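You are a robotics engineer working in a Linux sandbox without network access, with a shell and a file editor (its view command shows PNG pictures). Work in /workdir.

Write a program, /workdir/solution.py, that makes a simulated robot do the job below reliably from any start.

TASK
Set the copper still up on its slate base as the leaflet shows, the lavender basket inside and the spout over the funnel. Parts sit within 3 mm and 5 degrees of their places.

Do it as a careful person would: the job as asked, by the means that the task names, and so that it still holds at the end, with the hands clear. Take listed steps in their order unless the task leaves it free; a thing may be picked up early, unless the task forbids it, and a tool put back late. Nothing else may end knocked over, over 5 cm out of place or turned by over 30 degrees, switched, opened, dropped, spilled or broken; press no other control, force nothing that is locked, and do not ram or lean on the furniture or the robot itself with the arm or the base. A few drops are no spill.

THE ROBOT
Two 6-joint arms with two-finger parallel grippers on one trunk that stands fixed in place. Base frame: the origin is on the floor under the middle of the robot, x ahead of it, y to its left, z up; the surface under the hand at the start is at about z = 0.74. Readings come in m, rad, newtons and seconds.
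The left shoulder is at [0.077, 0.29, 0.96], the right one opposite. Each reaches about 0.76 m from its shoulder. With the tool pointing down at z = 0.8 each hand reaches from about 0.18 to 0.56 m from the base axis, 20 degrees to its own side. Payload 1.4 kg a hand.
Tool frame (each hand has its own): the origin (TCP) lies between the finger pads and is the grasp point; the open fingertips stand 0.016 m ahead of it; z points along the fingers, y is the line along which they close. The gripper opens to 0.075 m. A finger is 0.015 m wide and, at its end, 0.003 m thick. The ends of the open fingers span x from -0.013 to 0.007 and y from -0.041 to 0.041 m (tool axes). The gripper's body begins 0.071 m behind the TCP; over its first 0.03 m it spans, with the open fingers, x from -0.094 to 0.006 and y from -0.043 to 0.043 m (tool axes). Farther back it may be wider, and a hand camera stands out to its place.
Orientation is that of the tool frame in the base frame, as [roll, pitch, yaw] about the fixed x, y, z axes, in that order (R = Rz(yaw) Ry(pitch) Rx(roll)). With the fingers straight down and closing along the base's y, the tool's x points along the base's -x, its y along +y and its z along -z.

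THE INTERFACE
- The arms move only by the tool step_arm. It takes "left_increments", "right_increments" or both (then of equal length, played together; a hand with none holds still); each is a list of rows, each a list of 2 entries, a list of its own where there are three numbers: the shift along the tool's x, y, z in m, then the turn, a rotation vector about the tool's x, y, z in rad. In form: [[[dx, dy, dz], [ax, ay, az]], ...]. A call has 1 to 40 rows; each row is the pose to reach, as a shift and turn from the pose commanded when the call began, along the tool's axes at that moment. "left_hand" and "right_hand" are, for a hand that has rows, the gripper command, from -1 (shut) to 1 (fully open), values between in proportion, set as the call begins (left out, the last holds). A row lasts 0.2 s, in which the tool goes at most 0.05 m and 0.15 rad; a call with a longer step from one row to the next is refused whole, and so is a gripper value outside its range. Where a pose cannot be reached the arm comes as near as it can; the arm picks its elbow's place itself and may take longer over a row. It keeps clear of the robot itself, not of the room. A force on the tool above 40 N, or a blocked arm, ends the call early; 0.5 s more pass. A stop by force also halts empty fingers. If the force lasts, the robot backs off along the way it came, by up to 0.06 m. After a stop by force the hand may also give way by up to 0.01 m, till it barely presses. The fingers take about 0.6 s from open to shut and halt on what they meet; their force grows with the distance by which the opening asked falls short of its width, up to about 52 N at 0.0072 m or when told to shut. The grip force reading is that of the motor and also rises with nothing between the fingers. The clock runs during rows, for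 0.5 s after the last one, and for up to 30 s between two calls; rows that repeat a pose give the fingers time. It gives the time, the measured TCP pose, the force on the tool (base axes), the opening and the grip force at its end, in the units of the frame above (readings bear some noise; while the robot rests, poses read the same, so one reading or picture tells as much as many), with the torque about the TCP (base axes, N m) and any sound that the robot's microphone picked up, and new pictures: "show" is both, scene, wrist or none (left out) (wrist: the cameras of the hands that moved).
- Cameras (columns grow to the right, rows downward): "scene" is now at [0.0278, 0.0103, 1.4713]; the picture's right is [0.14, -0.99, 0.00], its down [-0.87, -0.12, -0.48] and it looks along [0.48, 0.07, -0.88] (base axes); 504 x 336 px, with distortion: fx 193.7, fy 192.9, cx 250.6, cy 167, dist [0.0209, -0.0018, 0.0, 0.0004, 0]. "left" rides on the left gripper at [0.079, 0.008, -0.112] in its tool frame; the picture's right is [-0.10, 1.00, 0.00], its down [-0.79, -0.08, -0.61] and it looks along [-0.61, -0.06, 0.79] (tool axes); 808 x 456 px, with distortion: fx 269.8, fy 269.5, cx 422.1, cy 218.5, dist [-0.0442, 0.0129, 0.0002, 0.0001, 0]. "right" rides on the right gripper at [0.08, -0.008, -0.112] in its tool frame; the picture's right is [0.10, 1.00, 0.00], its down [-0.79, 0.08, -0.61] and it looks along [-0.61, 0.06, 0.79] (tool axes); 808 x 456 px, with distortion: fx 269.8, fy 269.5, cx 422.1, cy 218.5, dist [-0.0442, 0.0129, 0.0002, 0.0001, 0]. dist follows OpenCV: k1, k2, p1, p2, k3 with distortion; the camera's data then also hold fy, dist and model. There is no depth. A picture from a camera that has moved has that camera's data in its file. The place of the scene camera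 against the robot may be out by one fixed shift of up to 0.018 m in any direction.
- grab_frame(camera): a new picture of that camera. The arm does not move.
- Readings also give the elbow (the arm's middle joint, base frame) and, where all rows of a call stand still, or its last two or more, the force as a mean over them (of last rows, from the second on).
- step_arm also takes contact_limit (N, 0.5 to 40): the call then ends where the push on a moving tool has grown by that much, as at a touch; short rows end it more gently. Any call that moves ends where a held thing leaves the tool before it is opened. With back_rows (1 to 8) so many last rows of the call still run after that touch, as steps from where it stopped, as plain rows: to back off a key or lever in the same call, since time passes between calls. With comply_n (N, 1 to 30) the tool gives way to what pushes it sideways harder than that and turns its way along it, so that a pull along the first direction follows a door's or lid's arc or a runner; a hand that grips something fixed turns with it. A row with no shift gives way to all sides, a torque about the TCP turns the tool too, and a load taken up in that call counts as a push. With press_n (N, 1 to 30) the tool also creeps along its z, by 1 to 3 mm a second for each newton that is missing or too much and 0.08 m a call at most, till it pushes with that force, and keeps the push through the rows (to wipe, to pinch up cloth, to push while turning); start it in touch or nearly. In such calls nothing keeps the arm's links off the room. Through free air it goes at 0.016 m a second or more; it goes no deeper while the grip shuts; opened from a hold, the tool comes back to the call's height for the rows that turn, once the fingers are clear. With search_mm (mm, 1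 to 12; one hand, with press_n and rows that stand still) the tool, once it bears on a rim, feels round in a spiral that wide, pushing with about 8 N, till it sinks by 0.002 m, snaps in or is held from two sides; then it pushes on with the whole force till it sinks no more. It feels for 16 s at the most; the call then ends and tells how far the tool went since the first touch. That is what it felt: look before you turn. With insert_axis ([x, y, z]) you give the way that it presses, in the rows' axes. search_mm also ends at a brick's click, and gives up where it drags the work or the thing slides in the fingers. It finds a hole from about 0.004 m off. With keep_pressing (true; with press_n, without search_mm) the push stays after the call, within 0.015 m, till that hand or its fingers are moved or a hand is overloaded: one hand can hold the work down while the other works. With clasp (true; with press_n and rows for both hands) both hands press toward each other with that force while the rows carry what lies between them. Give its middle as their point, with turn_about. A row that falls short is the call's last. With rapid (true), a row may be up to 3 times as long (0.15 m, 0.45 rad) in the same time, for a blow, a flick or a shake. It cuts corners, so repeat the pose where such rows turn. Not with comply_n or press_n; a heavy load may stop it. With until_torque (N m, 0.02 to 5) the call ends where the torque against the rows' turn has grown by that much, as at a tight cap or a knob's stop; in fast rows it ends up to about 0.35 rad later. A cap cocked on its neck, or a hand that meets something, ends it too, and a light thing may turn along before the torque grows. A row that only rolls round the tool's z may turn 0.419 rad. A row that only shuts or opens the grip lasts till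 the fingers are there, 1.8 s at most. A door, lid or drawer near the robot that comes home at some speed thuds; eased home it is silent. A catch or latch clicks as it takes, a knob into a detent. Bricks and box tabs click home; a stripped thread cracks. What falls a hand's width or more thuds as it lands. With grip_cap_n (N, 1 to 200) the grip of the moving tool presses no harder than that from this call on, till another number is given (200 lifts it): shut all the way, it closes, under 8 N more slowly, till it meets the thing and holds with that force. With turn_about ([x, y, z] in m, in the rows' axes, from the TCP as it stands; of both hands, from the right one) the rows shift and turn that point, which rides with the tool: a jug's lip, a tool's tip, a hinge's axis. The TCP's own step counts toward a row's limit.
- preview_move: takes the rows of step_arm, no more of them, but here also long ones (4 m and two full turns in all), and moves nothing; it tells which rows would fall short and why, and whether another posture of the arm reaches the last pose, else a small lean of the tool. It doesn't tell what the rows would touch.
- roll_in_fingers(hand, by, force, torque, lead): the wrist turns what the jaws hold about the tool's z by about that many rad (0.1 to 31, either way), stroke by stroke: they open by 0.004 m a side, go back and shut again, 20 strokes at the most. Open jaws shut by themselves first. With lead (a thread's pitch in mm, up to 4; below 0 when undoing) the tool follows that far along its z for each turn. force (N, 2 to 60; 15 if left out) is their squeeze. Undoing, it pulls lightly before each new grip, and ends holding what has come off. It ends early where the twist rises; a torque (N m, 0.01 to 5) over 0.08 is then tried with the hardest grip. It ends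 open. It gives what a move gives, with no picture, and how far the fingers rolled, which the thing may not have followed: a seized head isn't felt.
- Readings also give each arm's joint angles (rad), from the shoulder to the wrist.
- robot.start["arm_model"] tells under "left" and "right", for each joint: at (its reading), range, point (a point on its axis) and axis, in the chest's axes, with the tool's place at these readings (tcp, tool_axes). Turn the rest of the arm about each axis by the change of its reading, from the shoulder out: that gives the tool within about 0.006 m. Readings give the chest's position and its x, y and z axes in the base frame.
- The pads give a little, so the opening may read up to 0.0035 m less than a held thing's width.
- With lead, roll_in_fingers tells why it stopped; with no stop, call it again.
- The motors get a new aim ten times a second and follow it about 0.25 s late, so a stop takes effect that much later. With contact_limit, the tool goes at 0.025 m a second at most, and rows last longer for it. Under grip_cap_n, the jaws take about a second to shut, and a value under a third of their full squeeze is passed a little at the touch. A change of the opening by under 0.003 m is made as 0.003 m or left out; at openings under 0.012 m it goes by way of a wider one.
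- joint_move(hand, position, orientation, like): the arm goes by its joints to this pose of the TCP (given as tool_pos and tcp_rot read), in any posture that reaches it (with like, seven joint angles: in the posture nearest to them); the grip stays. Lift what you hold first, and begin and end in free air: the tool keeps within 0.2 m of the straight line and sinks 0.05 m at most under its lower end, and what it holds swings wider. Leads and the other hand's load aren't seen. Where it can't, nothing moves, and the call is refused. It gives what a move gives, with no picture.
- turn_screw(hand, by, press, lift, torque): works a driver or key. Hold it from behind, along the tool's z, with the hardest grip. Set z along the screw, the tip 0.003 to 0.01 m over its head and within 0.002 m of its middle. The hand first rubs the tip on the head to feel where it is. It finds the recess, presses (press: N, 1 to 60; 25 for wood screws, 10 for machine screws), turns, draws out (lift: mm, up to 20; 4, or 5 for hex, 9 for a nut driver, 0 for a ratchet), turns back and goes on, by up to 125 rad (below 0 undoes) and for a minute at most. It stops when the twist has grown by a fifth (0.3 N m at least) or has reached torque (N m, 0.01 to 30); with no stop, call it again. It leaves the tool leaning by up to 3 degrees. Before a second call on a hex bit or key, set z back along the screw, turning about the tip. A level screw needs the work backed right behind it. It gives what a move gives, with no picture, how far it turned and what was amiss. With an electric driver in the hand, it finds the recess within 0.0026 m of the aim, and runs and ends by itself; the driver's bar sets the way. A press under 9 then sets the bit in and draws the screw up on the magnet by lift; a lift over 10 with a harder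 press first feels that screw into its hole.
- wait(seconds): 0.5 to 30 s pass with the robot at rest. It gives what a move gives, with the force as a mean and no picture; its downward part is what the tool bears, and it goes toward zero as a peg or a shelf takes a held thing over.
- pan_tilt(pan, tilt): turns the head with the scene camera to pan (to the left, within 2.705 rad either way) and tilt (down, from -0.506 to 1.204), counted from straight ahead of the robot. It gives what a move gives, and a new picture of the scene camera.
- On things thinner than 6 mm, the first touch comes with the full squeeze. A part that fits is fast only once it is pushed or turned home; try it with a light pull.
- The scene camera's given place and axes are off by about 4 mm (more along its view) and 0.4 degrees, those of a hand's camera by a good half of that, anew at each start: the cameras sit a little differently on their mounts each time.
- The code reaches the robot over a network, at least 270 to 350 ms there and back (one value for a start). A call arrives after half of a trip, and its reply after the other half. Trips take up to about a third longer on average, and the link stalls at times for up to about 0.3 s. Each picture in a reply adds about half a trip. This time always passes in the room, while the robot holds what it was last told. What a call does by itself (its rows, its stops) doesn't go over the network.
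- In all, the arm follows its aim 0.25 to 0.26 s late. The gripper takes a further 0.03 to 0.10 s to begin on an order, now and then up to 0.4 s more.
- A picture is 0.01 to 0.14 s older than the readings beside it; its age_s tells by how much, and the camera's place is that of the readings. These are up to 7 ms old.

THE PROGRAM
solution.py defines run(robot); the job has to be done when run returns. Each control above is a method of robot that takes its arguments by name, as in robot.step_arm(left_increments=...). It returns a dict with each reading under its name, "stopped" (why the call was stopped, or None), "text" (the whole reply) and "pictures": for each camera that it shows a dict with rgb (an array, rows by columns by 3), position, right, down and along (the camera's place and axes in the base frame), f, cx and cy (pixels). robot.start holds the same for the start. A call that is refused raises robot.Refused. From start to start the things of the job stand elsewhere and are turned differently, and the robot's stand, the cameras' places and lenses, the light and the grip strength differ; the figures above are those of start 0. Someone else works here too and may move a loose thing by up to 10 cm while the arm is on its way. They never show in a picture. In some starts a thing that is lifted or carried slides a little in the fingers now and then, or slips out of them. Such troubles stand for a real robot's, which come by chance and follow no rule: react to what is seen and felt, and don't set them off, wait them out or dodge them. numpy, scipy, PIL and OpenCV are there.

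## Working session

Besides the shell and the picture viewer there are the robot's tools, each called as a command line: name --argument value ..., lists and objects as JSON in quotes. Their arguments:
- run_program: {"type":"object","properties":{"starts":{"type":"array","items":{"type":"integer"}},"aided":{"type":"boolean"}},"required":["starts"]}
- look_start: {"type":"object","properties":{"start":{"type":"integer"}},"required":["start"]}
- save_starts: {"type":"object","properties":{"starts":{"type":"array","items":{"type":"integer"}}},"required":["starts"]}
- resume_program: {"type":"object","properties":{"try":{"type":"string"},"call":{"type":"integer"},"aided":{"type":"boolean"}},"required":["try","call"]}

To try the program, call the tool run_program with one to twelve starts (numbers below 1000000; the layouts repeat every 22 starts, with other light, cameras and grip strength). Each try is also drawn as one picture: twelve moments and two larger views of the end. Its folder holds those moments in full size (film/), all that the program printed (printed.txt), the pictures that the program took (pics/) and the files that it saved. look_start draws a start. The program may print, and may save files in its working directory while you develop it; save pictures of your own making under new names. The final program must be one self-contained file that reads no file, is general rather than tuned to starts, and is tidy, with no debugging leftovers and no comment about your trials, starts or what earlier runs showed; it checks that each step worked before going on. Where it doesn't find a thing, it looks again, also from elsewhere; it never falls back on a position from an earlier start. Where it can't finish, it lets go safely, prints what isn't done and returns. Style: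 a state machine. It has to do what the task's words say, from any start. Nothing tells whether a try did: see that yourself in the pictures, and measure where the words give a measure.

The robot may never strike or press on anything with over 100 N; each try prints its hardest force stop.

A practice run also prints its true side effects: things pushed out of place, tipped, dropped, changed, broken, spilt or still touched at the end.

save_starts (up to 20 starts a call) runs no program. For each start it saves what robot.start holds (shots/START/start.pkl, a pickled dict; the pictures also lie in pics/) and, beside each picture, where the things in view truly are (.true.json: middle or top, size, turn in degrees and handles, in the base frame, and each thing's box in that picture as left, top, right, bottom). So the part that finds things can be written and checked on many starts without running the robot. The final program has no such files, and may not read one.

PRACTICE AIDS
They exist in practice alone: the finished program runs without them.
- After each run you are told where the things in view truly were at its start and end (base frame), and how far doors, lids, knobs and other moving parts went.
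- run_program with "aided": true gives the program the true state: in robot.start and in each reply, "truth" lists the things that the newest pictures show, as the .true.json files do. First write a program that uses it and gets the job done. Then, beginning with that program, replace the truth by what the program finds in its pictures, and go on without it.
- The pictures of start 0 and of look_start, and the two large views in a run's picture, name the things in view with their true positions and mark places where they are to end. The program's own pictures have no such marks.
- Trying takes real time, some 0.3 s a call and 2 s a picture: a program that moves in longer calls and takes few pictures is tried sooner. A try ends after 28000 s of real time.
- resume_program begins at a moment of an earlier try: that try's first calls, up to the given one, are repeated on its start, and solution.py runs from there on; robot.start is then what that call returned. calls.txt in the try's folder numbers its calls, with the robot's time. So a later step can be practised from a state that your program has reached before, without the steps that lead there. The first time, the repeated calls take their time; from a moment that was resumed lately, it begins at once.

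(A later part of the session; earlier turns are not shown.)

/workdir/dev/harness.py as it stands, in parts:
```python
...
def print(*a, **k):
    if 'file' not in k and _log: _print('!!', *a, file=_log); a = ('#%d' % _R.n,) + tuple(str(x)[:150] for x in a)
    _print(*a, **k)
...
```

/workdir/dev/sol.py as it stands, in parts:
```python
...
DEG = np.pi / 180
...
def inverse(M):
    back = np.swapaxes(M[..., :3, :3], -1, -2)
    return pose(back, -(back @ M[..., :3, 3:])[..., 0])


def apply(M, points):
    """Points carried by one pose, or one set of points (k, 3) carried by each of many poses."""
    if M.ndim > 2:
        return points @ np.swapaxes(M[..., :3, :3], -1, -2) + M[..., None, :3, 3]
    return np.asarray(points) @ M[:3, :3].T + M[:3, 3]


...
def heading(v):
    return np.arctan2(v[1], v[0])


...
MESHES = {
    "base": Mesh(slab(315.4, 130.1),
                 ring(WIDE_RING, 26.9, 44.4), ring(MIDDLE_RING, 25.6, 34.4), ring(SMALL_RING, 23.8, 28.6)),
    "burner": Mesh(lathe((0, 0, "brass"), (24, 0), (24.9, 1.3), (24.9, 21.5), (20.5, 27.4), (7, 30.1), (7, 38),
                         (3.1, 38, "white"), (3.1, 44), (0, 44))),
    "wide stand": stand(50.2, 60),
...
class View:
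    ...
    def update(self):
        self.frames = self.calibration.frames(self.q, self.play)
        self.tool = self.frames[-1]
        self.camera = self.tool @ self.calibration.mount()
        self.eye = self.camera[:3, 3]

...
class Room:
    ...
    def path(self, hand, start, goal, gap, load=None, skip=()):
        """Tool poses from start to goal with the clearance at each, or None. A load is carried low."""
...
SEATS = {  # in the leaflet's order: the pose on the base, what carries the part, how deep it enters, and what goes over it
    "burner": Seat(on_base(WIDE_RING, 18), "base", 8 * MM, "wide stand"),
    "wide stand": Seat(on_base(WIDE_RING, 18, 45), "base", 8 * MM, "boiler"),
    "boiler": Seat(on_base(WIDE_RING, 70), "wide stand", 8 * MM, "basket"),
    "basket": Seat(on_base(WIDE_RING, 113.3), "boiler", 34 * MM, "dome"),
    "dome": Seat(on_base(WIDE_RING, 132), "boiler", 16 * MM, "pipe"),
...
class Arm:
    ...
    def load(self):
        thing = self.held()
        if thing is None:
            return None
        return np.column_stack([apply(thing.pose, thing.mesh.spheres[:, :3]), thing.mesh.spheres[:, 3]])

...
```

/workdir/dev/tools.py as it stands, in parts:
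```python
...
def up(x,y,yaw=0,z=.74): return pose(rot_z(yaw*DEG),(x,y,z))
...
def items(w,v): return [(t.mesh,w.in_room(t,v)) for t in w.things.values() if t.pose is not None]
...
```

```bash
cd /workdir && cat src/60_room.py; cat dev/harness.py; cat dev/tools.py
```

```text
# ---------------------------------------------------------------- room for the arms

def finger_spheres():
    """Rows of x, y, z and radius that fill the finger on the +y side of a shut hand."""
    levels, fronts, thicknesses, backs = np.transpose([(z, b[0], c[1], d) for z, _, b, c, d in FINGER_SECTIONS])
    rows, z = [], levels[-1] - 1.4
    while z > -55:
        front, radius, back = (np.interp(z, levels, row) for row in (fronts, thicknesses / 2, backs))
        count = int((front - back) / max(1.9 * radius, 4)) + 1
        rows += [(x, radius, z, radius) for x in np.linspace(back + radius, front - radius, count)]
        z -= max(1.5 * radius, 4)
    return np.array(rows) * MM


FINGER_SPHERES = finger_spheres()
HAND_SPHERES = MM * np.array(
    [(x, y, z, 18) for x in (-82, -55, -28, -2) for y in (-32, -11, 11, 32) for z in (-75, -92)]
    + [(-44, 0, z, 38) for z in (-115, -145, -175, -200)] + [(83, 0, -120, 30), (52, 0, -120, 20), (22, 0, -115, 20)])
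LINK_SPHERES = {3: MM * np.array([(0, 0, z, 50) for z in (0, 37, 74)]),
                2: MM * np.array([(0, 0, 0, 58)] + [(-60, 0, z, 52) for z in (10, 60, 110, 160, 205)]),
                1: MM * np.array([(0, 0, 200, 58)])}
GUARDED_FINGER = MM * np.array([(3, 1, 11, 10), (-6, -3, -10, 21), (-21, -7, -30, 30), (0, 10, -37, 15), (0, 19, -57, 14),
                                (-43, -4, -58, 36), (-84, 13, -61, 19)])
GUARDED_HAND = MM * np.array([(-14, 19, -77, 29), (-75, 24, -82, 25), (87, 0, -119, 22), (-45, 0, -172, 37)])
FAR = 60 * MM
PARK = {"left": pose(pointing_down(35 * DEG, 12 * DEG), (0.245, 0.45, 1.02)),
        "right": pose(pointing_down(0, 12 * DEG), (0.27, -0.32, 1.03))}


def finger_points(gaps, spheres=FINGER_SPHERES):
    """In the tool frame, for each gap: the centres of both fingers' spheres; and their radii."""
    one = spheres[:, :3] + np.multiply.outer(np.asarray(gaps) / 2, Y)[..., None, :]
    return np.concatenate([one, one * (1, -1, 1)], -2), np.tile(spheres[:, 3], 2)


def trunk_distance(points):
    """From points to the robot's deck, mast and shoulders."""
    x, y, z = np.moveaxis(points, -1, 0)
    deck = np.hypot(np.maximum(x - DECK_FRONT, 0), np.maximum(z - DECK_TOP, 0))
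    shoulder = np.hypot(np.hypot(x - 0.06, np.abs(y) - 0.3), np.maximum(z - 0.978, 0)) - 0.055
    return np.minimum(np.minimum(deck, shoulder), np.hypot(x, y) - 0.05)


def guard_clearances(calibration, q, gaps):
    """For true joint angles: how far the robot, which goes by its readings, is from refusing to come nearer to itself."""
    tools = forward(calibration.hand, q - calibration.values[:6])
    spheres = finger_points(gaps, GUARDED_FINGER), finger_points(0.0, GUARDED_HAND)
    return np.min([(trunk_distance(apply(tools, centres)) - radii).min(1) for centres, radii in spheres], 0)


def body(calibration, tools, q, gaps, load=None, rough=False):
    """An arm as spheres at each of many tool poses: centres, radii, and how many are of the fingers and the load."""
    fingers, radii = finger_points(gaps, FINGER_SPHERES[::4] + (0, 0, 0, 1.5 * MM) if rough else FINGER_SPHERES)
    if load is not None:
        fingers = np.concatenate([fingers, np.broadcast_to(load[:, :3], (len(tools), len(load), 3))], 1)
        radii = np.r_[radii, load[:, 3]]
    frames = link_frames(calibration.hand, q)
    centres = [apply(tools, fingers), apply(tools, HAND_SPHERES[:, :3])]
    centres += [apply(calibration.seat() @ frames[k], spheres[:, :3]) for k, spheres in LINK_SPHERES.items()]
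    others = [spheres[:, 3] for spheres in (HAND_SPHERES, *LINK_SPHERES.values())]
    return np.concatenate(centres, 1), np.concatenate([radii, *others]), len(radii)


def other(hand):
    return HANDS[1 - HANDS.index(hand)]


class Room:
    """What an arm has to keep clear of: table, wall, its stand, clutter, the known things and the other arm."""

    def __init__(self, world):
        self.world = world
        self.near_edge, self.right_edge = 0.15, -0.25
        self.clutter = self.heights = None
        self.bodies = {}

    def set_clutter(self, heights):
        self.heights = heights
        cells = np.argwhere(heights[::2, ::2, None] > np.arange(0, 0.3, 2 * Volume.CELL)) * 2 * Volume.CELL
        self.clutter = Field(cells + (*TABLE_AREA[0], TABLE_Z), 2 * Volume.CELL, FAR) if len(cells) else None

    def open_places(self):
        """Points just over the table, all over the part of it that is free of tall things."""
        cells = np.argwhere(self.heights[::8, ::8] <= Volume.LOW_CLUTTER) * 8 * Volume.CELL + TABLE_AREA[0]
        cells = cells[(cells > (self.near_edge, self.right_edge)).all(1) & (cells[:, 0] < 0.72)]
        return np.column_stack([cells, np.full(len(cells), TABLE_Z + 25 * MM)])

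    def set_arm(self, hand, tool, gap, load=None):
        calibration = self.world.arms[hand]
        centres, radii, _ = body(calibration, tool[None], calibration.solve(tool[None])[0], [gap], load)
        self.bodies[hand] = np.float32(centres[0]), np.float32(radii)

    @contextlib.contextmanager
    def arms_parked(self, hands=HANDS):
        actual = dict(self.bodies)
        for hand in hands:
            self.set_arm(hand, PARK[hand], 0.0)
        try:
            yield
        finally:
            self.bodies = actual

    def distances(self, points, radii, skip=(), beside=None):
        """From spheres to all but the table and the things to skip; beside names an arm that is in the way."""
        points, radii = np.float32(points), np.broadcast_to(np.float32(radii), points.shape[:-1])
        wall = points[..., 1] - min(-0.48, self.right_edge - 0.18)
        distance = np.minimum(np.minimum(wall, trunk_distance(points)), FAR + radii)
        if self.clutter is not None:
            distance = np.minimum(distance, self.clutter(points) - 3 * MM)
        for thing in self.world.things.values():
            if thing.pose is not None and thing.holder is None and thing.name not in skip:
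                corners = apply(thing.pose, thing.mesh.corners)
                near = within_box(points, distance, corners.min(0), corners.max(0))
                found = thing.mesh.distance(apply(inverse(thing.pose), points[near]))
                distance[near] = np.minimum(distance[near], found)
        if beside in self.bodies:
            centres, sizes = self.bodies[beside]
            near = within_box(points, distance, (centres - sizes[:, None]).min(0), (centres + sizes[:, None]).max(0))
            for group in (sizes < 6 * MM, (sizes >= 6 * MM) & (sizes < 25 * MM), sizes >= 25 * MM):
                found, k = cKDTree(centres[group]).query(points[near])
                distance[near] = np.minimum(distance[near], found - sizes[group][k])
        return distance - radii

    def clearances(self, hand, tools, gaps, skip=(), load=None, rough=False):
        """For each tool pose: fingers to the table, fingers and load to all else, the rest of the arm to all."""
        calibration, gaps = self.world.arms[hand], np.broadcast_to(gaps, len(tools))
        q = calibration.solve(tools)[0]
        centres, radii, count = body(calibration, tools, q, gaps, load, rough)
        height, distance = centres[..., 2] - radii - TABLE_Z, self.distances(centres, radii, skip, other(hand))
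        rest = np.minimum(np.minimum(height, distance)[:, count:].min(1), guard_clearances(calibration, q, gaps) + MM)
        return np.column_stack([height[:, :count].min(1), distance[:, :count].min(1), rest])

    def path(self, hand, start, goal, gap, load=None, skip=()):
        """Tool poses from start to goal with the clearance at each, or None. A load is carried low."""
        best = None
        for lanes in ((4,) if load is not None else (0, 4)):
            tools, ends = self.lattice(hand, start, goal, lanes)
            shape, tools = tools.shape[:3], tools.reshape(-1, 4, 4)
            margin, clearance = self.world.arms[hand].solve(tools)[1], np.full(len(tools), -1.0)
            reached = margin > min(0.04, *margin[ends] - 0.01)
            clearance[reached] = self.clearances(hand, tools[reached], gap, skip, load, rough=True).min(1)
            wanted = 40 * MM if load is None else 28 * MM
            toll = 1 + 30 * np.maximum(1 - clearance / wanted, 0) ** 3 + 20 * np.maximum(0.2 - margin, 0)
            if load is not None:
                toll += 12 * (tools[:, 2, 3] - tools[:, 2, 3].min())
            least = min(8 * MM, *clearance[ends] - 1.5 * MM)
            route = cheapest_route(tools, np.where(reached & (clearance > least), toll, np.inf), shape, *ends)
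            if route is not None:
                best = smoothed(tools[route]), clearance[route]
                if clearance[route].min() > min(20 * MM, *clearance[ends] - 3 * MM):
                    break
        return best

    def lattice(self, hand, start, goal, lanes):
        """Tool poses by progress, lane and height between two poses, and the indices of these two."""
        calibration, (a, b) = self.world.arms[hand], (start[:3, 3], goal[:3, 3])
        q0, q1 = calibration.solve(np.array([start, goal]))[0]
        count = int(max(np.linalg.norm((b - a)[:2]) / 0.016, np.abs(q1 - q0).max() / 0.12)) + 3
        progress = np.linspace(0, 1, count)[:, None]
        R = (calibration.seat() @ forward(hand, q0 + progress * (q1 - q0)))[:, :3, :3]
        low, high = sorted((a[2], b[2]))
        heights = np.r_[np.linspace(low, high, int((high - low) / 0.018) + 2), np.arange(high + 0.016, max(high + 0.1, 1.13), 0.018)]
        aside = np.arange(-lanes, lanes + 1)[:, None] * 0.028 * unit(np.cross(Z, b - a + 1e-6 * X))
        places = ((a + progress * (b - a))[:, None] + aside)[:, :, None] * (1, 1, 0) + heights[:, None] * Z
        ends = [(k, lanes, np.abs(heights - z).argmin()) for k, z in ((0, a[2]), (count - 1, b[2]))]
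        return pose(R[:, None, None], places), np.ravel_multi_index(np.transpose(ends), places.shape[:3])


def within_box(points, reach, low, high):
    outside = np.maximum(np.abs(points - np.float32(high + low) / 2) - np.float32(high - low) / 2, 0)
    return np.square(outside) @ np.ones(3, np.float32) < np.square(np.maximum(reach, 1e-3))


def cheapest_route(tools, toll, shape, first, last):
    """The indices of the cheapest way through a lattice of poses, or None."""
    cells = np.argwhere(np.isfinite(toll).reshape(shape))
    sources, targets = [], []
    for step in itertools.product((0, 1), (-1, 0, 1), (-1, 0, 1)):
        inside = ((cells + step >= 0) & (cells + step < shape)).all(1) & any(step)
        sources.append(np.ravel_multi_index(cells[inside].T, shape))
        targets.append(np.ravel_multi_index((cells[inside] + step).T, shape))
    i, j = np.concatenate(sources), np.concatenate(targets)
    length = np.linalg.norm(tools[i, :3] * (0.05, 0.05, 0.05, 1) - tools[j, :3] * (0.05, 0.05, 0.05, 1), axis=(1, 2))
    cost = (length + 1e-6) * (toll[i] + toll[j])
    graph = sparse.csr_matrix((cost[np.isfinite(cost)], (i[np.isfinite(cost)], j[np.isfinite(cost)])), (len(toll),) * 2)
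    before, route = sparse.csgraph.dijkstra(graph, indices=first, return_predecessors=True)[1], [last]
    while route[-1] != first:
        route.append(before[route[-1]])
        if route[-1] < 0:
            return None
    return route[::-1]


def smoothed(tools):
    tools = tools.copy()
    tools[1:-1, :3, 3] = (tools[:-2, :3, 3] + 3 * tools[1:-1, :3, 3] + tools[2:, :3, 3]) / 5
    return tools


# ======== dev hooks (not in the final program)
import os, pickle, time, json, sys, traceback
np.set_printoptions(precision=1, suppress=True, linewidth=200)
_NAMES = {'slate still base':'base','spirit burner':'burner','wide iron stand':'wide stand','copper boiler':'boiler','lavender basket':'basket','onion dome':'dome','small glass flask':'flask','enamel funnel':'funnel','tall iron stand':'tall stand','cooling pot':'pot','swan neck pipe':'pipe','thermometer':'thermometer','drilled oak block':'block'}
_CFG = json.load(open('/workdir/tmp/cfg.json'))
class _Done(Exception): pass
class _Robot:
    def __init__(s, r): s.r, s.start, s.Refused, s.n, s.truth, s.last = r, r.start, r.Refused, 0, {}, r.start
    def __getattr__(s, k):
        def call(**kw):
            s.n += 1; rep = getattr(s.r, k)(**kw); s.last = rep
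            extra = [l for l in rep.get('text', '').split('\n') if l.split(':')[0] not in s.start and l.strip() and 'mean' not in l and 'allow a turn' not in l]
            if _CFG.get('full'): log('FULL', {k: v for k, v in rep.items() if k not in ('pictures', 'truth')}, kw)
            if extra: log('   TEXT', ' / '.join(extra)[:600])
            if s.n > _CFG.get('until', 9999): raise _Done
            for t in rep.get('truth', []):
                if t['name'] in _NAMES: s.truth[_NAMES[t['name']]] = dict(t, call=s.n)
            return rep
        return call
_S = ['']; _log = None; _R = None; _calls = []; _obs = [0]
def log(*a):
    print(*a, file=_log); _log.flush()
_send = Arm.send
def _send2(self, poses, picture=False, gap=None):
    q0, c0 = self.q.copy(), solve_joints(self.hand, self.command)[0]
    try: _send(self, poses, picture, gap)
    finally:
        r = _R.last; h = self.hand; t = self.held()
        _calls.append(dict(n=_R.n, h=h, q0=q0, c0=c0, cmd=solve_joints(h, poses)[0], q=self.q.copy(), held=t and t.name, com=apply(t.pose, t.mesh.mass_centre) if t else (0, 0, 0), free=getattr(self, 'free', None), state=_S[0], gap=self.gap, force=r[h + '_force'], by=[f.name for f in traceback.extract_stack()[-5:-1]]))
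        log('   #%d %s rows %d lag(mrad) %s F %s gap %.1f' % (_R.n, h[0], len(poses), ((solve_joints(h, self.command)[0] - self.q) * 1e3).round().astype(int), np.round(r[h + '_force']).astype(int), self.gap * 1e3))
Arm.send = _send2
_follow = Arm.follow
def _follow2(self, *a, **k):
    self.free = k.get('free', True)
    try: _follow(self, *a, **k)
    finally: self.free = None
Arm.follow = _follow2
_line = Arm.line
def _line2(self, goal, *a, **k):
    _line(self, goal, *a, **k); t = self.held()
    log('      miss', self.miss(goal, FINGERTIP if t is None else t.pose[:3, 3]) * 1e3, '%.1fdeg' % (np.linalg.norm(turn_vector(goal[:3, :3] @ self.tool[:3, :3].T)) / DEG))
Arm.line = _line2
_travel = Arm.travel
def _travel2(self, goal, *a, **k):
    _travel(self, goal, *a, **k); log('      miss [travel] %.1f' % (self.error(goal) * 1e3))
    if self.error(goal) > 3.5e-3: log('   FAR #%d %.1f' % (_R.n, self.error(goal) * 1e3))
Arm.travel = _travel2
_observe = Job.observe
def _observe2(self, arm, retake=True):
    before, tools, pic, gap = self.world.snapshot(), dict(self.world.tools), arm.picture, arm.gap
    c0 = {n: self.things[n].centre() for n in self.world.known()}; t0 = time.time()
    n0 = _R.n; v = _observe(self, arm, retake)
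    if _R.n != n0: return v
    ok, jpg = cv2.imencode('.png', pic['rgb'])
    pickle.dump(dict(hand=arm.hand, q=arm.q, gap=gap, pic=dict(pic, rgb=jpg), before=before, after=self.world.snapshot(), play=v.play, tools=tools, truth={k: t for k, t in _R.truth.items() if t['call'] == _R.n}, name=self.name), open('obs%04d.pkl' % _R.n, 'wb'))
    s = []
    for n in self.world.known():
        sh, c = self.world.support([v], n); d = np.linalg.norm(self.things[n].centre() - c0[n]) * 1e3
        if c >= 15 and (n == self.name or sh < .6 or d > 1): s.append('%s %.2f/%d d%.1f' % (n[:5], sh, c, d))
    log('   OBS #%d' % _R.n, '|'.join(s), 'play', v.play / DEG * 10, 'missing', list(self.missing), '%.1fs' % (time.time() - t0))
    return v
Job.observe = _observe2
def _state(job):
    d = {k: v for k, v in job.__dict__.items() if k not in ('world', 'things', 'room', 'planner', 'arms', 'move', 'last_view')}
    return dict(job=d, move=job.move and tuple(job.move), world=job.world.snapshot(), play={h: a.calibration.play for h, a in job.arms.items()}, cmd={h: a.command for h, a in job.arms.items()}, edges=(job.room.near_edge, job.room.right_edge), n=_R.n)
_set_clutter = Room.set_clutter
def _sc(self, H):
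    np.save('clutter.npy', H); _set_clutter(self, H)
Room.set_clutter = _sc
_enter = Job.enter
def _enter2(self, state):
    nm = _S[0] = state.__name__
    if nm not in ('survey', 'take_stock'): pickle.dump(dict(_state(self), state=nm), open('state%04d_%s.pkl' % (_R.n, nm), 'wb'))
    if nm == 'plan' and self.name == _CFG.get('stop'): return None
    m = self.move
    log('%s %s #%d t=%.0f real %.0f' % (nm.upper(), self.name, _R.n, _R.last['time_s'], time.time() - _T0), '' if nm != 'approach' else '%s %s cost %.1f lean %.0f/%.0f' % (m.hand, m.onto, m.cost, angle_between((self.part.pose @ m.grasp['tool'])[:3, 2], -Z) / DEG, angle_between((m.goal @ m.grasp['tool'])[:3, 2], -Z) / DEG))
    if nm == 'check' and self.part.pose is not None and m.onto == 'seat':
        off = inverse(self.place(self.name)) @ self.part.pose; c = self.part.mesh.centre * (self.name == 'pipe', 0, 1)
        log('   SITS', (apply(off, c) - c) * 1e3, 'tilt %.1f yaw %.1f' % (angle_between(off[:3, 2], Z) / DEG, heading(off[:3, 0]) / DEG))
    return _enter(self, state)
Job.enter = _enter2
_print = print
def print(*a, **k):
    if 'file' not in k and _log: _print('!!', *a, file=_log); a = ('#%d' % _R.n,) + tuple(str(x)[:150] for x in a)
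    _print(*a, **k)
def run(robot):
    global _log, _R, _T0
    _log = open('log.txt', 'w'); _R = _Robot(robot); _T0 = time.time(); job = Job(_R); state = job.survey
    if _CFG.get('resume'):
        s = pickle.load(open(_CFG['resume'], 'rb')); job.__dict__.update(s['job']); job.move = s['move'] and Move(*s['move']); job.world.restore(s['world'])
        job.room.near_edge, job.room.right_edge = s['edges']; job.room.set_clutter(np.load(os.path.dirname(_CFG['resume']) + '/clutter.npy')); _R.n = s['n']
        for h, a in job.arms.items(): a.command = s['cmd'][h]; a.calibration.play = s['play'][h]; a.refresh()
        state = getattr(job, s['state']); job.last_view = type('V', (), dict(eye=np.zeros(3)))
    try:
        while state is not None: state = job.enter(state)
        if 'truth' in _R.start:
            _R.pan_tilt(pan=0.0, tilt=1.0); T = _R.truth; b = T['base']; Mb = inverse(pose(rot_z(b['yaw'] * DEG), (*b['centre'][:2], .74))); s = []; bad = []
            for k in SEATS:
                if k not in T: continue
                c = MESHES[k].centre.copy(); c[2] = {'flask': .028, 'boiler': .038, 'dome': .041, 'basket': .029}.get(k, c[2]); per = 90 if 'stand' in k else 360
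                yaw = 0 if k in ROUND else (T[k]['yaw'] - b['yaw'] + per / 2) % per - per / 2
                e = (apply(Mb, np.array(T[k]['centre'])) - SEATS[k].pose[:3, 3] - rot_z(yaw * DEG) @ c) * 1e3
                s.append('%s(%.0f,%.0f,%.0f|%.0f,%d)' % (k[:4], *e, yaw, T[k]['tilt']))
                if np.linalg.norm(e) > 2.6 or abs(yaw) > 3 or T[k]['tilt'] > 3: bad.append(s[-1])
            log('TRUE', *s); _print('TRUE over 2.6mm/3deg:', *bad)
    except _Done: pass
    finally:
        pickle.dump(_calls, open('calls.pkl', 'wb')); pickle.dump(dict(_state(job), state='end'), open('end.pkl', 'wb')); log('END real %.0f' % (time.time() - _T0))
import sys; sys.path.insert(0,'/workdir/dev')
from sol import *
import pickle, json, time, glob, os
np.set_printoptions(precision=2,suppress=True,linewidth=190)
def virt(view,tgt,half=0.06,n=400):
    z=np.array(tgt)-view.eye; d=np.linalg.norm(z); z/=d; x=unit(np.cross(z,Z)); y=np.cross(z,x)
    f=n/2/half*d; R=np.c_[x,y,z]
    u,w=np.meshgrid(np.arange(n)-n/2+.5,np.arange(n)-n/2+.5)
    uv=view.project(view.eye+np.stack([u/f,w/f,np.ones_like(u)],-1)@R.T)[0].astype(np.float32)
    im=cv2.remap(view.rgb,uv,None,cv2.INTER_CUBIC)
    def proj(P):
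        Q=(P-view.eye)@R; return Q[:,:2]/Q[:,2:]*f+n/2-.5
    return im,proj
def crop(view,items,tgt,half=.06,n=400,gam=.75,dots=True,spacing=2.):
    im,proj=virt(view,tgt,half,n); im=np.ascontiguousarray(((im/255.)**gam*255).astype(np.uint8))
    for k,(mesh,M) in enumerate(items if dots else []):
        o=Outline(view,mesh,M,[b for j,b in enumerate(items) if j!=k],spacing,masked=False)
        for (a,b),s in zip(proj(o.points),o.rim):
            if abs(a)<5000 and abs(b)<5000: cv2.circle(im,(int(a*16),int(b*16)),13,(0,255,0) if s else (0,160,255),-1,cv2.LINE_AA,4)
    return im
def overlay(view,world,k=1,gam=.8):
    im=cv2.resize(((view.rgb/255.)**gam*255).astype(np.uint8),None,fx=k,fy=k,interpolation=cv2.INTER_CUBIC)
    os_=[world.outline(view,n) for n,t in world.things.items() if t.pose is not None and (t.holder is None or t.holder==view.hand or t.holder in world.tools)]+finger_outlines(view)
    for o in os_:
        for (a,b),s in zip((o.uv+.5)*k-.5,o.rim): cv2.circle(im,(int(a*16),int(b*16)),11,(0,255,0) if s else (0,160,255),-1,cv2.LINE_AA,4)
    return im
def sheet(ims,cols,path='/workdir/tmp/a.png'):
    ims=list(ims); h=max(i.shape[0] for i in ims); w=max(i.shape[1] for i in ims)
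    ims=[np.pad(i,((0,h-i.shape[0]),(0,w-i.shape[1]),(0,0))) for i in ims]; ims+=[np.zeros_like(ims[0])]*(-len(ims)%cols)
    cv2.imwrite(path,np.vstack([np.hstack(ims[i:i+cols]) for i in range(0,len(ims),cols)])[...,::-1])
def up(x,y,yaw=0,z=.74): return pose(rot_z(yaw*DEG),(x,y,z))
def cal(w,sd=False):
    for h,a in w.arms.items():
        v=a.values; s=np.sqrt(np.diag(w.covariance)[w.arm_slot[h]]); k=np.r_[[1/DEG]*10,[1000]*3,[1/DEG]*3,[1000]*3,[1/DEG]*3]
        print(h[0],*[(v*k)[a:b] for a,b in((0,6),(6,10),(10,13),(13,16),(16,19),(19,22))])
        if sd: print('   sd',s*k)
NAMES={'slate still base':'base','spirit burner':'burner','wide iron stand':'wide stand','copper boiler':'boiler','lavender basket':'basket','onion dome':'dome','small glass flask':'flask','enamel funnel':'funnel','tall iron stand':'tall stand','cooling pot':'pot','swan neck pipe':'pipe','thermometer':'thermometer','drilled oak block':'block','leaflet':'leaflet','label feeder':'feeder'}
SETS={int(p.split('start')[1].split('/')[0]):p for p in glob.glob('/workdir/runs/00[78]_start*/survey.pkl')}
def truth(n):
    T={}
    for f in glob.glob(f'/workdir/shots/{n if n<40 else n%22}/pics/*.true.json'):
        d=json.load(open(f))
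        for t in (d if isinstance(d,list) else d.get('things',d.get('truth'))):
            if t['name'] in NAMES: T.setdefault(NAMES[t['name']],t)
    return T
def true_pose(name,t):
    c=np.array(t['centre']); yaw=t['yaw']
    if 'stand' in name: yaw+=45
    if name=='pot': c=c-0.017*rot_z(yaw*DEG)[:,0]
    return up(c[0],c[1],yaw)
def survey(n,w):
    S=pickle.load(open(SETS[n],'rb'))
    return [View(w.arms[s['h']],s['r']['pictures'][s['h']],solve_joints(s['h'],tool_pose(s['r'],s['h']))[0],s['r'][s['h']+'_finger_gap']) for s in S]
def fitted(n,path='/workdir/tmp/fits.pkl'):
    w=World(); V=survey(n,w); snap,play=pickle.load(open(path,'rb'))[n]; w.restore(snap)
    for v,p in zip(V,play): v.play[:]=p; v.update()
    return w,V
def bestviews(V,p,k=3):
    p=np.array(p,float); ok=[v for v in V if v.sees(p+np.array([[0,0,0],[.03,0,0],[-.03,0,0],[0,.03,0],[0,-.03,0]]))[1].all()]
    return sorted(ok,key=lambda v:np.linalg.norm(v.eye-p))[:k]

def found(n):
    w=World(); V=survey(n,w); snap,plays=pickle.load(open(f'/workdir/tmp/found{n}.pkl','rb')); w.restore(snap,V,plays); return w,V
def alltruth(n):
    T=truth(n)
    if n in SETS:
        for s in pickle.load(open(SETS[n],'rb')):
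            for t in s['r'].get('truth',[]):
                if t['name'] in NAMES: T.setdefault(NAMES[t['name']],t)
    return T

def camera_pose(picture):
    u, _, v = np.linalg.svd(np.column_stack([picture["right"], picture["down"], picture["along"]]))
    return pose(u @ v, picture["position"])
def obs(run,n,when='after'):
    """world and view of a logged observation"""
    run=run_dir(run)
    o=pickle.load(open(f'{run}/obs{n:04d}.pkl','rb')); w=World(); w.restore(o[when]); w.tools=dict(o['tools']); h=o['hand']
    pic=dict(o['pic'],rgb=cv2.imdecode(o['pic']['rgb'],1))
    v=View(w.arms[h],pic,o['q'] if 'q' in o else solve_joints(h,camera_pose(pic)@inverse(MOUNT[h]))[0],o['gap'])
    if when=='after': v.play[:]=o['play']; v.update()
    w.tools[h]=v.tool; v.o=o
    return w,v
def items(w,v): return [(t.mesh,w.in_room(t,v)) for t in w.things.values() if t.pose is not None]
def rel_truth(T,B=None):
    """true poses (about mesh.centre) in the base's frame: name -> (centre, yaw, tilt)"""
    b=B or T['base']; M=up(*b['centre'][:2],b['yaw'])
    return {k:(apply(inverse(M),np.array(t['centre']))*1e3,(t['yaw']-b['yaw']+180)%360-180,t['tilt']) for k,t in T.items()}
def history(run,names,lo=0,hi=9999,flip=None):
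    run=run_dir(run); B=None
    for f in sorted(glob.glob(run+'/obs*.pkl')):
        n=int(f[-8:-4]); o=pickle.load(open(f,'rb')); B=o['truth'].get('base',B)
        if not lo<=n<=hi or B is None: continue
        T=rel_truth(o['truth'],B); w=World(); w.restore(o['after']); P=o['after'][2]; h=o['hand']
        w.tools=dict(o['tools']); t=P[o['name']] if o['name'] in P else (None,None)
        w.arms[h].payload=((6,MASS[o['name']],apply(t[0],MESHES[o['name']].mass_centre)),) if t[1]==h else ()
        w.tools[h]=w.arms[h].frames(o['q'],o['play'])[-1]; s=''
        for k in names or [o['name']]:
            if k in T and P[k][0] is not None:
                M=inverse(P['base'][0])@w.in_room(w.things[k]); c=apply(M,MESHES[k].centre)*1e3
                yaw=heading(M[:3,0])/DEG-(45 if 'stand' in k else 0); per=90 if 'stand' in k else 360
                s+=' | %s%s true %s yaw %.0f tilt %d err %s'%(k[:5],'*' if P[k][1] else '',T[k][0].round(1),T[k][1],T[k][2],(c-T[k][0]).round(1))+('' if k in ROUND else ' %.1f'%((yaw-T[k][1]+per/2)%per-per/2))
        if s: print(n,h[0],s)
def run_dir(run): return glob.glob(f'/workdir/runs/{run}*')[0] if not os.path.isdir(f'/workdir/runs/{run}') else f'/workdir/runs/{run}'
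def run_views(run,w,count=16):
    """the survey views of a run, from its pics folder"""
    V=[]
    for f in sorted(glob.glob(run_dir(run)+'/pics/*.png')):
        h=f[:-4].split('_')[-1]
        if h in HANDS and not os.path.basename(f).startswith('000'):
            pic=json.load(open(f[:-4]+'.json')); pic['rgb']=cv2.imread(f)[...,::-1].copy()
            V.append(View(w.arms[h],pic,solve_joints(h,camera_pose(pic)@inverse(MOUNT[h]))[0],0.0749))
            if len(V)==count: break
    return V

def scatter(x,y,c=None,title='',size=(400,400),lim=None):
    import cv2, numpy as np
    im=np.full((size[1],size[0],3),255,np.uint8); x,y=np.asarray(x,float),np.asarray(y,float)
    (x0,x1),(y0,y1)=lim or ((x.min(),x.max()),(y.min(),y.max()))
    U=lambda a:(35+(a-x0)/(x1-x0+1e-12)*(size[0]-45)); V=lambda a:(size[1]-20-(a-y0)/(y1-y0+1e-12)*(size[1]-35))
    for lo,hi,k in ((x0,x1,0),(y0,y1,1)):
        st=10**np.floor(np.log10((hi-lo)/3)); st*=[1,2,5,10][np.searchsorted([8,16,40],(hi-lo)/st)]
        for t in np.arange(np.ceil(lo/st),hi/st+1e-9)*st:
            if k==0: cv2.line(im,(int(U(t)),0),(int(U(t)),size[1]-20),(225,)*3); cv2.putText(im,'%g'%round(t,6),(int(U(t))-12,size[1]-6),0,.35,(0,0,0))
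            else: cv2.line(im,(35,int(V(t))),(size[0],int(V(t))),(225,)*3); cv2.putText(im,'%g'%round(t,6),(0,int(V(t))+3),0,.35,(0,0,0))
    c=np.zeros(len(x)) if c is None else np.asarray(c,float)
    col=cv2.applyColorMap(((c-c.min())/(np.ptp(c)+1e-12)*255).astype(np.uint8)[:,None],cv2.COLORMAP_JET)[:,0]
    for a,b,k in zip(U(x),V(y),col): cv2.circle(im,(int(a),int(b)),2,k.tolist(),-1)
    cv2.putText(im,title,(40,12),0,.45,(0,0,0)); return im
```

```bash
cd /workdir && cat tmp/h2.py; ./py tmp/h2.py 2>&1 | grep -i pot | head -30; ./lg 021_start10 | awk '/^LOWER boiler/,/^PLAN/' | cut -c1-200
```

```text
from tools import *
for name in ('pot','wide stand','tall stand'):
  out=[]
  for r in sorted(glob.glob('runs/01[123]*/')+glob.glob('runs/02[1-9]*/')):
    last=None
    for f in sorted(glob.glob(r+'obs*.pkl')):
        o=pickle.load(open(f,'rb'))
        if o['name']!=name or 'q' not in o: continue
        M,holder=o['before'][2][name]
        if holder and last and name in o['truth'] and o['truth'][name]['tilt']<5 and r[5:8]>='021':
            w=World(); w.restore(o['after']); T=w.arms[holder].frames(o['q'],o['play'])[-1]; yaw=heading(T[:3,1])/DEG
            per=90 if 'stand' in name else 360; o45=45*('stand' in name)
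            planned=(yaw-heading((T@M)[:3,0])/DEG)%90; true=(yaw-o['truth'][name]['yaw']-o45)%90; est=(yaw-heading((T@o['after'][2][name][0])[:3,0])/DEG)%90
            out.append('%s plan %.1f true %.1f est %.1f lean %.0f'%(r[5:-1],planned,true,est,angle_between(T[:3,2],-Z)/DEG))
        last=not holder
  print(name,*out,sep='\n  ')
pot
```

```bash
cd /workdir && ls runs/021_start10 | head -20; ls runs/021_start10 | tail -8; python - <<'E'
import json,glob
d=json.load(open(glob.glob('/workdir/shots/0/pics/*scene.true.json')[0]))
for t in (d if isinstance(d,list) else d.get('things',d.get('truth'))): print({k:v for k,v in t.items() if k!='box'})
E
```

```text
calls.pkl
calls.txt
clutter.npy
end.pkl
film
film.png
log.txt
obs0021.pkl
obs0022.pkl
obs0027.pkl
obs0034.pkl
obs0035.pkl
obs0036.pkl
obs0040.pkl
obs0047.pkl
obs0048.pkl
obs0050.pkl
obs0054.pkl
obs0064.pkl
obs0065.pkl
state0195_grasp.pkl
state0199_lift.pkl
state0200_carry.pkl
state0201_lower.pkl
state0205_release.pkl
state0208_check.pkl
state0208_inspect.pkl
state0208_plan.pkl
{'name': 'slate still base', 'centre': [0.45, 0.047, 0.753], 'size': [0.315, 0.13, 0.026], 'yaw': 171.0, 'tilt': 0, 'foot_top_z': [0.74, 0.766]}
{'name': 'spirit burner', 'centre': [0.36, 0.202, 0.762], 'size': [0.05, 0.05, 0.044], 'yaw': 77.0, 'tilt': 0, 'foot_top_z': [0.74, 0.784]}
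{'name': 'wide iron stand', 'centre': [0.415, 0.466, 0.77], 'size': [0.102, 0.102, 0.06], 'yaw': 68.0, 'tilt': 0, 'foot_top_z': [0.74, 0.8]}
{'name': 'copper boiler', 'centre': [0.576, 0.381, 0.778], 'size': [0.112, 0.112, 0.077], 'yaw': -153.0, 'tilt': 0, 'foot_top_z': [0.74, 0.817]}
{'name': 'lavender basket', 'centre': [0.36, 0.326, 0.769], 'size': [0.056, 0.056, 0.059], 'yaw': -141.0, 'tilt': 0, 'foot_top_z': [0.74, 0.799]}
{'name': 'onion dome', 'centre': [0.488, 0.221, 0.781], 'size': [0.087, 0.087, 0.083], 'yaw': -79.0, 'tilt': 0, 'foot_top_z': [0.74, 0.823]}
{'name': 'small glass flask', 'centre': [0.4, -0.231, 0.768], 'size': [0.044, 0.044, 0.056], 'yaw': 108.0, 'tilt': 0, 'foot_top_z': [0.74, 0.796]}
{'name': 'enamel funnel', 'centre': [0.31, -0.106, 0.763], 'size': [0.042, 0.042, 0.034], 'yaw': -88.0, 'tilt': 0, 'foot_top_z': [0.746, 0.78]}
{'name': 'tall iron stand', 'centre': [0.315, -0.215, 0.785], 'size': [0.081, 0.081, 0.09], 'yaw': -92.0, 'tilt': 0, 'foot_top_z': [0.74, 0.83]}
{'name': 'cooling pot', 'centre': [0.626, -0.247, 0.785], 'size': [0.117, 0.083, 0.09], 'yaw': 143.0, 'tilt': 0, 'foot_top_z': [0.74, 0.83]}
{'name': 'swan neck pipe', 'centre': [0.51, -0.101, 0.786], 'size': [0.161, 0.021, 0.078], 'yaw': -178.0, 'tilt': 0, 'foot_top_z': [0.747, 0.825]}
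{'name': 'thermometer', 'centre': [0.463, -0.171, 0.749], 'size': [0.019, 0.019, 0.062], 'yaw': -91.0, 'tilt': 96, 'foot_top_z': [0.734, 0.763]}
{'name': 'drilled oak block', 'centre': [0.442, -0.103, 0.762], 'size': [0.325, 0.048, 0.045], 'yaw': -178.0, 'tilt': 0, 'foot_top_z': [0.74, 0.785]}
```

```bash
cd /workdir && ./py tmp/h2.py 2>&1 | head -12; cat lg; awk '/^CARRY boiler/,/^PLAN/' runs/021_start10/log.txt | cut -c1-200; grep -h ^TRUE runs/021_*/log.txt
```

```text
pot
  021_start10 plan 59.9 true 67.4 est 67.2 lean 20
  021_start12 plan 75.1 true 75.1 est 76.0 lean 20
  021_start14 plan 59.9 true 66.6 est 66.9 lean 20
  021_start16 plan 59.9 true 67.1 est 59.9 lean 20
  021_start18 plan 15.0 true 22.2 est 15.0 lean 20
  021_start20 plan 75.0 true 72.9 est 72.0 lean 20
  021_start5 plan 75.1 true 75.3 est 74.3 lean 30
  021_start7 plan 60.3 true 67.2 est 66.5 lean 10
wide stand
  021_start10 plan 14.9 true 8.9 est 9.3 lean 0
  021_start12 plan 15.1 true 9.6 est 10.2 lean 0
#!/bin/bash
# ./lg RUN [from to] : condensed log
f=/workdir/runs/$1/log.txt
if [ -z "$2" ]; then grep -v "rows\|miss \[" $f | grep -v "^PLAN\|^GRASP\|^LIFT\|^CARRY\|^LOWER\|^RELEASE\|^CHECK\|^RECOVER" | sed 's/ play.*missing//; s/ \[\] / /; s/ real [0-9]*//; s/ t=[0-9]*//; s/ [0-9.]*s$//' | awk '/^APPROACH/{printf "\n"} {gsub(/^ +/,""); gsub(/OBS /,""); gsub(/APPROACH /,""); printf "%s; ",$0}'; echo
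else awk -v a=$2 -v b=$3 '{if(match($0,/#[0-9]+/)) n=substr($0,RSTART+1,RLENGTH-1)+0} n>=a&&n<=b' $f | sed 's/ play.*missing//; s/lag(mrad)//; s/ real [0-9]*//; s/  */ /g' | awk '/^ miss/{printf "%s",$0; next} {printf "\n%s",$0}' | cut -c1-190; echo; fi
CARRY boiler #69 t=207 real 311 
   #70 l rows 20 lag(mrad) [ -2  -7  -7  -5 -14   0] F [ 1  0 -2] gap 56.1
      miss [travel] 1.2
   #71 l rows 1 lag(mrad) [ -2  -7  -7  -5 -14   0] F [ 0  1 -2] gap 56.1
   OBS #71 boile 0.97/189 d0.9|baske 0.73/86 d4.2|funne 0.50/22 d0.4 play [ 0.6  0.3  0.  -0.1 -1.5  0.7] missing [] 0.7s
LOWER boiler #71 t=214 real 322 
   #72 l rows 2 lag(mrad) [  1  -9 -10   1  -8   1] F [ 0  0 -2] gap 56.1
      miss [ 0.2 -0.6 -1. ] 0.3deg
   #73 l rows 2 lag(mrad) [ -1  -4 -13   3 -11  -5] F [ 0 -1 -2] gap 56.1
      miss [ 0.2 -0.1  0. ] 0.3deg
   #74 l rows 4 lag(mrad) [ -2   0  -7  -6 -12  -2] F [0 0 0] gap 56.1
      miss [-0.   0.3  2.2] 0.2deg
RELEASE boiler #74 t=219 real 328 
   #75 l rows 1 lag(mrad) [-2  1 -1  0 -4 -2] F [ 1 -1  1] gap 56.1
   #76 l rows 1 lag(mrad) [-2  0  0 -2 -2 -1] F [ 0 -1 -1] gap 75.1
   #77 l rows 10 lag(mrad) [-1  3 -4  4  0  0] F [-1  1 -1] gap 75.1
      miss [0.3 0.3 0.9] 0.2deg
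   OBS #77 wide  0.44/25 d0.1|boile 0.96/198 d0.8 play [-0.8  0.1  0.1 -0.   0.6  0.6] missing [] 0.3s
CHECK boiler #77 t=224 real 333 
   SITS [ 1.3 -0.7  0.2] tilt 0.5 yaw 45.3
PLAN basket #77 t=224 real 333 
TRUE burn(2,0,0|0,0) wide(2,0,0|1,0) boil(3,0,-0|0,0) bask(3,0,-0|0,0) dome(2,-1,0|0,0) flas(-1,0,0|0,0) funn(-1,0,0|0,0) tall(0,0,0|0,0) pot(0,-1,0|-1,0) pipe(2,0,-0|-1,0) ther(2,0,0|0,0)
TRUE burn(-0,-0,0|0,0) wide(1,-0,0|0,0) boil(1,-0,-0|0,0) bask(-0,1,-0|0,0) dome(1,-0,0|0,0) flas(-1,1,0|0,0) funn(-1,1,0|0,0) tall(0,2,0|0,0) pot(-1,1,0|1,0) pipe(1,1,-0|0,0) ther(1,-0,0|0,0)
TRUE burn(1,-1,0|0,0) wide(1,0,0|0,0) boil(2,0,-0|0,0) bask(1,0,-0|0,0) dome(2,1,0|0,0) flas(0,-0,0|0,0) funn(0,-1,0|0,0) tall(1,0,0|0,0) pot(1,-0,0|0,0) pipe(2,2,-0|-1,0) ther(3,2,0|0,0)
TRUE burn(-0,0,0|0,0) wide(1,-1,0|0,0) boil(-0,0,-0|0,0) bask(-1,-1,-0|0,0) dome(-0,-1,0|0,0) flas(0,0,0|0,0) funn(-1,1,0|0,0) tall(1,-0,0|1,0) pot(1,-1,0|-7,0) pipe(1,-0,-0|0,0) ther(1,-1,0|0,0)
TRUE burn(0,-1,0|0,0) wide(-0,-1,0|0,0) boil(-1,-2,-0|0,0) bask(-0,-1,-0|0,0) dome(0,-1,0|0,0) flas(-0,0,0|0,0) funn(1,-0,0|0,0) tall(0,1,0|0,0) pot(1,2,0|-7,0) pipe(1,-1,-0|1,0) ther(-189,-41,-263|0,96)
TRUE burn(2,1,0|0,0) wide(1,2,0|0,0) boil(1,4,-0|0,0) bask(1,3,-0|0,0) dome(1,4,0|0,0) flas(-1,-1,0|0,0) funn(-2,0,0|0,0) tall(2,1,0|0,0) pot(-1,1,0|-2,0) pipe(-0,2,-0|-1,0) ther(-0,3,0|0,0)
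TRUE burn(1,-1,0|0,0) wide(1,-1,0|0,0) boil(1,0,-0|0,0) bask(1,-1,-0|0,0) dome(1,-1,0|0,0) flas(1,0,0|0,0) funn(1,1,0|0,0) tall(0,2,0|0,0) pot(-1,1,0|0,0) pipe(-0,-0,-0|1,0) ther(-0,0,0|0,0)
TRUE burn(1,-0,0|0,0) wide(1,0,0|0,0) boil(0,-1,-0|0,0) bask(1,-1,-0|0,0) dome(0,-1,0|0,0) flas(-1,-0,0|0,0) funn(0,-0,0|0,0) tall(1,-1,0|0,0) pot(-0,-1,0|0,0) pipe(-0,-1,-0|0,0) ther(-1,-1,0|0,0)
```

```bash
cd /workdir && cat > tmp/acc.py <<'E'
from tools import *
import re
runs=sorted(sum([glob.glob(f'runs/{p}*/') for p in sys.argv[1:]],[]))
np.set_printoptions(precision=1,suppress=True,linewidth=220)
D={k:[] for k in SEATS}; E={k:[] for k in SEATS}
for r in runs:
    if not os.path.exists(r+'end.pkl'): continue
    P=pickle.load(open(r+'end.pkl','rb'))['world'][2]; B=P['base'][0]
    T={}
    for f in sorted(glob.glob(r+'obs*.pkl')): T.update(pickle.load(open(f,'rb'))['truth'])
    if 'base' not in T: continue
    yaw=heading(B[:3,0])/DEG; Bt=up(*T['base']['centre'][:2],yaw)
    s='%s byaw %.1f/%d dB %s:'%(r[5:-1],yaw,T['base']['yaw'],(B[:2,3]-Bt[:2,3])*1e3)
    for k in SEATS:
        if k not in T or P[k][0] is None: continue
        c=MESHES[k].centre; M=inverse(B)@P[k][0]; ideal=apply(SEATS[k].pose,c)
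        e=(apply(M,c)-ideal)[:2]*1e3; t=(apply(inverse(Bt),np.array(T[k]['centre']))-ideal)[:2]*1e3
        if np.abs(t).max()<8: D[k].append(t-e); E[k].append(t); s+=' %s %.1f,%.1f>%.1f,%.1f'%(k[:3],*e,*t)
    print(s)
for k in SEATS: print(k,'true-est',np.mean(D[k],0),np.std(D[k],0),'true',np.mean(E[k],0),np.std(E[k],0))
E
./py tmp/acc.py 021
```

```text
021_start10 byaw -90.1/-90 dB [0.8 1. ]: bur -0.1,0.2>1.8,-0.1 wid 1.0,0.2>1.8,-0.1 boi 1.4,-0.5>2.8,-0.1 bas 2.1,0.1>2.8,-0.1 dom 0.9,-1.0>1.8,-1.1 fla -1.3,-0.5>-0.8,0.1 fun -0.9,-0.8>-0.8,0.1 tal -0.1,-0.4>0.5,0.1 pot 0.4,-1.6>0.4,-0.9 pip 0.6,-2.0>1.8,-1.0 the 0.8,-0.8>1.8,-0.1
021_start12 byaw -92.0/-92 dB [-0.3  0.7]: bur 0.5,-0.8>-0.2,-0.2 wid 0.9,-0.4>0.8,-0.1 boi 1.6,-0.5>0.8,-0.1 bas 0.9,0.1>-0.3,0.8 dom 2.0,-1.1>0.8,-0.1 fla -0.5,0.1>-0.8,1.1 fun -0.4,1.2>-0.8,1.1 tal 0.7,1.3>0.5,1.6 pot -0.0,1.0>-0.7,1.2 pip 2.8,0.8>0.7,1.2 the 1.6,-0.6>0.8,-0.1
021_start14 byaw 1.8/2 dB [0.1 0.9]: bur 0.7,-0.6>0.7,-1.1 wid 0.7,-0.5>0.8,-0.1 boi 1.2,0.0>1.8,-0.1 bas -0.2,-0.6>0.8,-0.1 dom 1.1,-0.0>1.8,0.9 fla 0.6,0.0>0.3,0.2 fun 0.2,-0.9>0.2,-0.8 tal -0.0,-0.2>0.5,0.5 pot 0.7,-0.0>1.4,-0.1 pip 0.8,-1.1>1.8,0.7 the 1.2,0.8>2.8,1.8
021_start16 byaw 89.1/89 dB [0.6 1.8]: bur -0.6,1.2>-0.2,0.5 wid 0.4,0.9>0.8,-0.5 boi -0.3,1.3>-0.2,0.5 bas -1.6,1.0>-1.2,-0.5 dom -0.3,0.6>-0.2,-0.5 fla 0.3,0.0>0.2,-0.1 fun -0.2,0.5>-0.8,0.9 tal 0.4,-0.4>0.5,-0.2 pot 0.6,0.1>0.4,-3.0 pip 0.7,0.3>0.8,-0.3 the 0.8,0.5>0.8,-0.5
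021_start18 byaw 38.0/38 dB [-0.8  0.2]: bur 0.1,-1.4>0.4,-1.4 wid -0.6,-0.1>-0.4,-0.8 boi -0.5,-1.0>-1.0,-1.6 bas -0.1,0.1>-0.4,-0.8 dom -0.3,-1.3>0.4,-1.4 fla 0.8,0.4>-0.2,0.4 fun 1.3,0.1>0.6,-0.2 tal 0.5,0.8>0.1,0.9 pot 0.8,1.1>1.0,-0.5 pip 1.1,0.3>1.4,0.2
021_start20 byaw -91.9/-92 dB [-0.3  1. ]: bur 1.2,0.1>1.7,1.0 wid -0.1,1.9>0.7,2.0 boi 0.3,3.0>0.6,4.0 bas 1.4,-0.2>0.7,3.0 dom 0.6,2.8>0.6,4.0 fla -0.6,-1.5>-0.7,-1.1 fun -1.4,-0.7>-1.7,-0.1 tal 1.0,0.1>1.5,0.6 pot -0.1,-0.9>-0.6,0.1 pip -0.3,0.8>-0.3,1.2 the -1.2,1.9>-0.3,2.9
021_start5 byaw -92.4/-93 dB [0.5 0.3]: bur 0.3,-0.7>0.7,0.2 wid 0.7,-0.4>0.7,0.2 boi 1.3,0.6>0.7,1.1 bas 0.3,0.3>0.7,0.2 dom 1.2,-0.4>0.7,0.2 fla 1.2,-0.6>1.3,-0.9 fun 1.6,-0.2>1.3,0.1 tal 0.1,1.3>0.5,1.0 pot -0.5,1.0>-0.6,0.7 pip 0.1,1.3>-0.3,1.0 the -0.6,0.5>-0.3,1.1
021_start7 byaw -100.6/-101 dB [ 0.3 -1.1]: bur 1.0,-0.4>1.2,0.1 wid 0.6,-0.1>1.0,1.1 boi 1.0,-0.5>0.2,-0.1 bas 1.0,-1.3>1.4,-0.9 dom 0.0,-0.6>0.2,-0.1 fla 0.0,-0.8>-0.6,-1.0 fun 0.5,-0.9>0.4,-0.8 tal 0.3,-1.3>0.5,-1.2 pot 0.6,-2.2>-0.3,-1.2 pip 0.5,-1.2>-0.4,-1.3 the 0.8,-1.1>-0.8,-0.3
burner true-est [0.4 0.2] [0.7 0.6] true [ 0.8 -0.1] [0.7 0.7]
wide stand true-est [0.3 0. ] [0.3 0.7] true [0.8 0.2] [0.6 0.8]
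boiler true-est [-0.1  0.1] [0.7 0.5] true [0.7 0.5] [1.1 1.5]
basket true-est [0.1 0.3] [0.7 1.3] true [0.5 0.2] [1.2 1.2]
dome true-est [0.1 0.4] [0.7 0.7] true [0.8 0.2] [0.7 1.6]
flask true-est [-0.2  0.2] [0.4 0.4] true [-0.1 -0.2] [0.7 0.7]
funnel true-est [-0.3  0.2] [0.2 0.4] true [-0.2  0. ] [0.9 0.6]
tall stand true-est [0.2 0.3] [0.3 0.3] true [0.6 0.4] [0.4 0.8]
pot true-est [-0.2 -0.3] [0.5 1.3] true [ 0.1 -0.5] [0.7 1.2]
pipe true-est [-0.1  0.3] [1.  0.7] true [0.7 0.2] [0.9 0.9]
thermometer true-est [0.2 0.5] [1.  0.6] true [0.7 0.7] [1.2 1.2]
```

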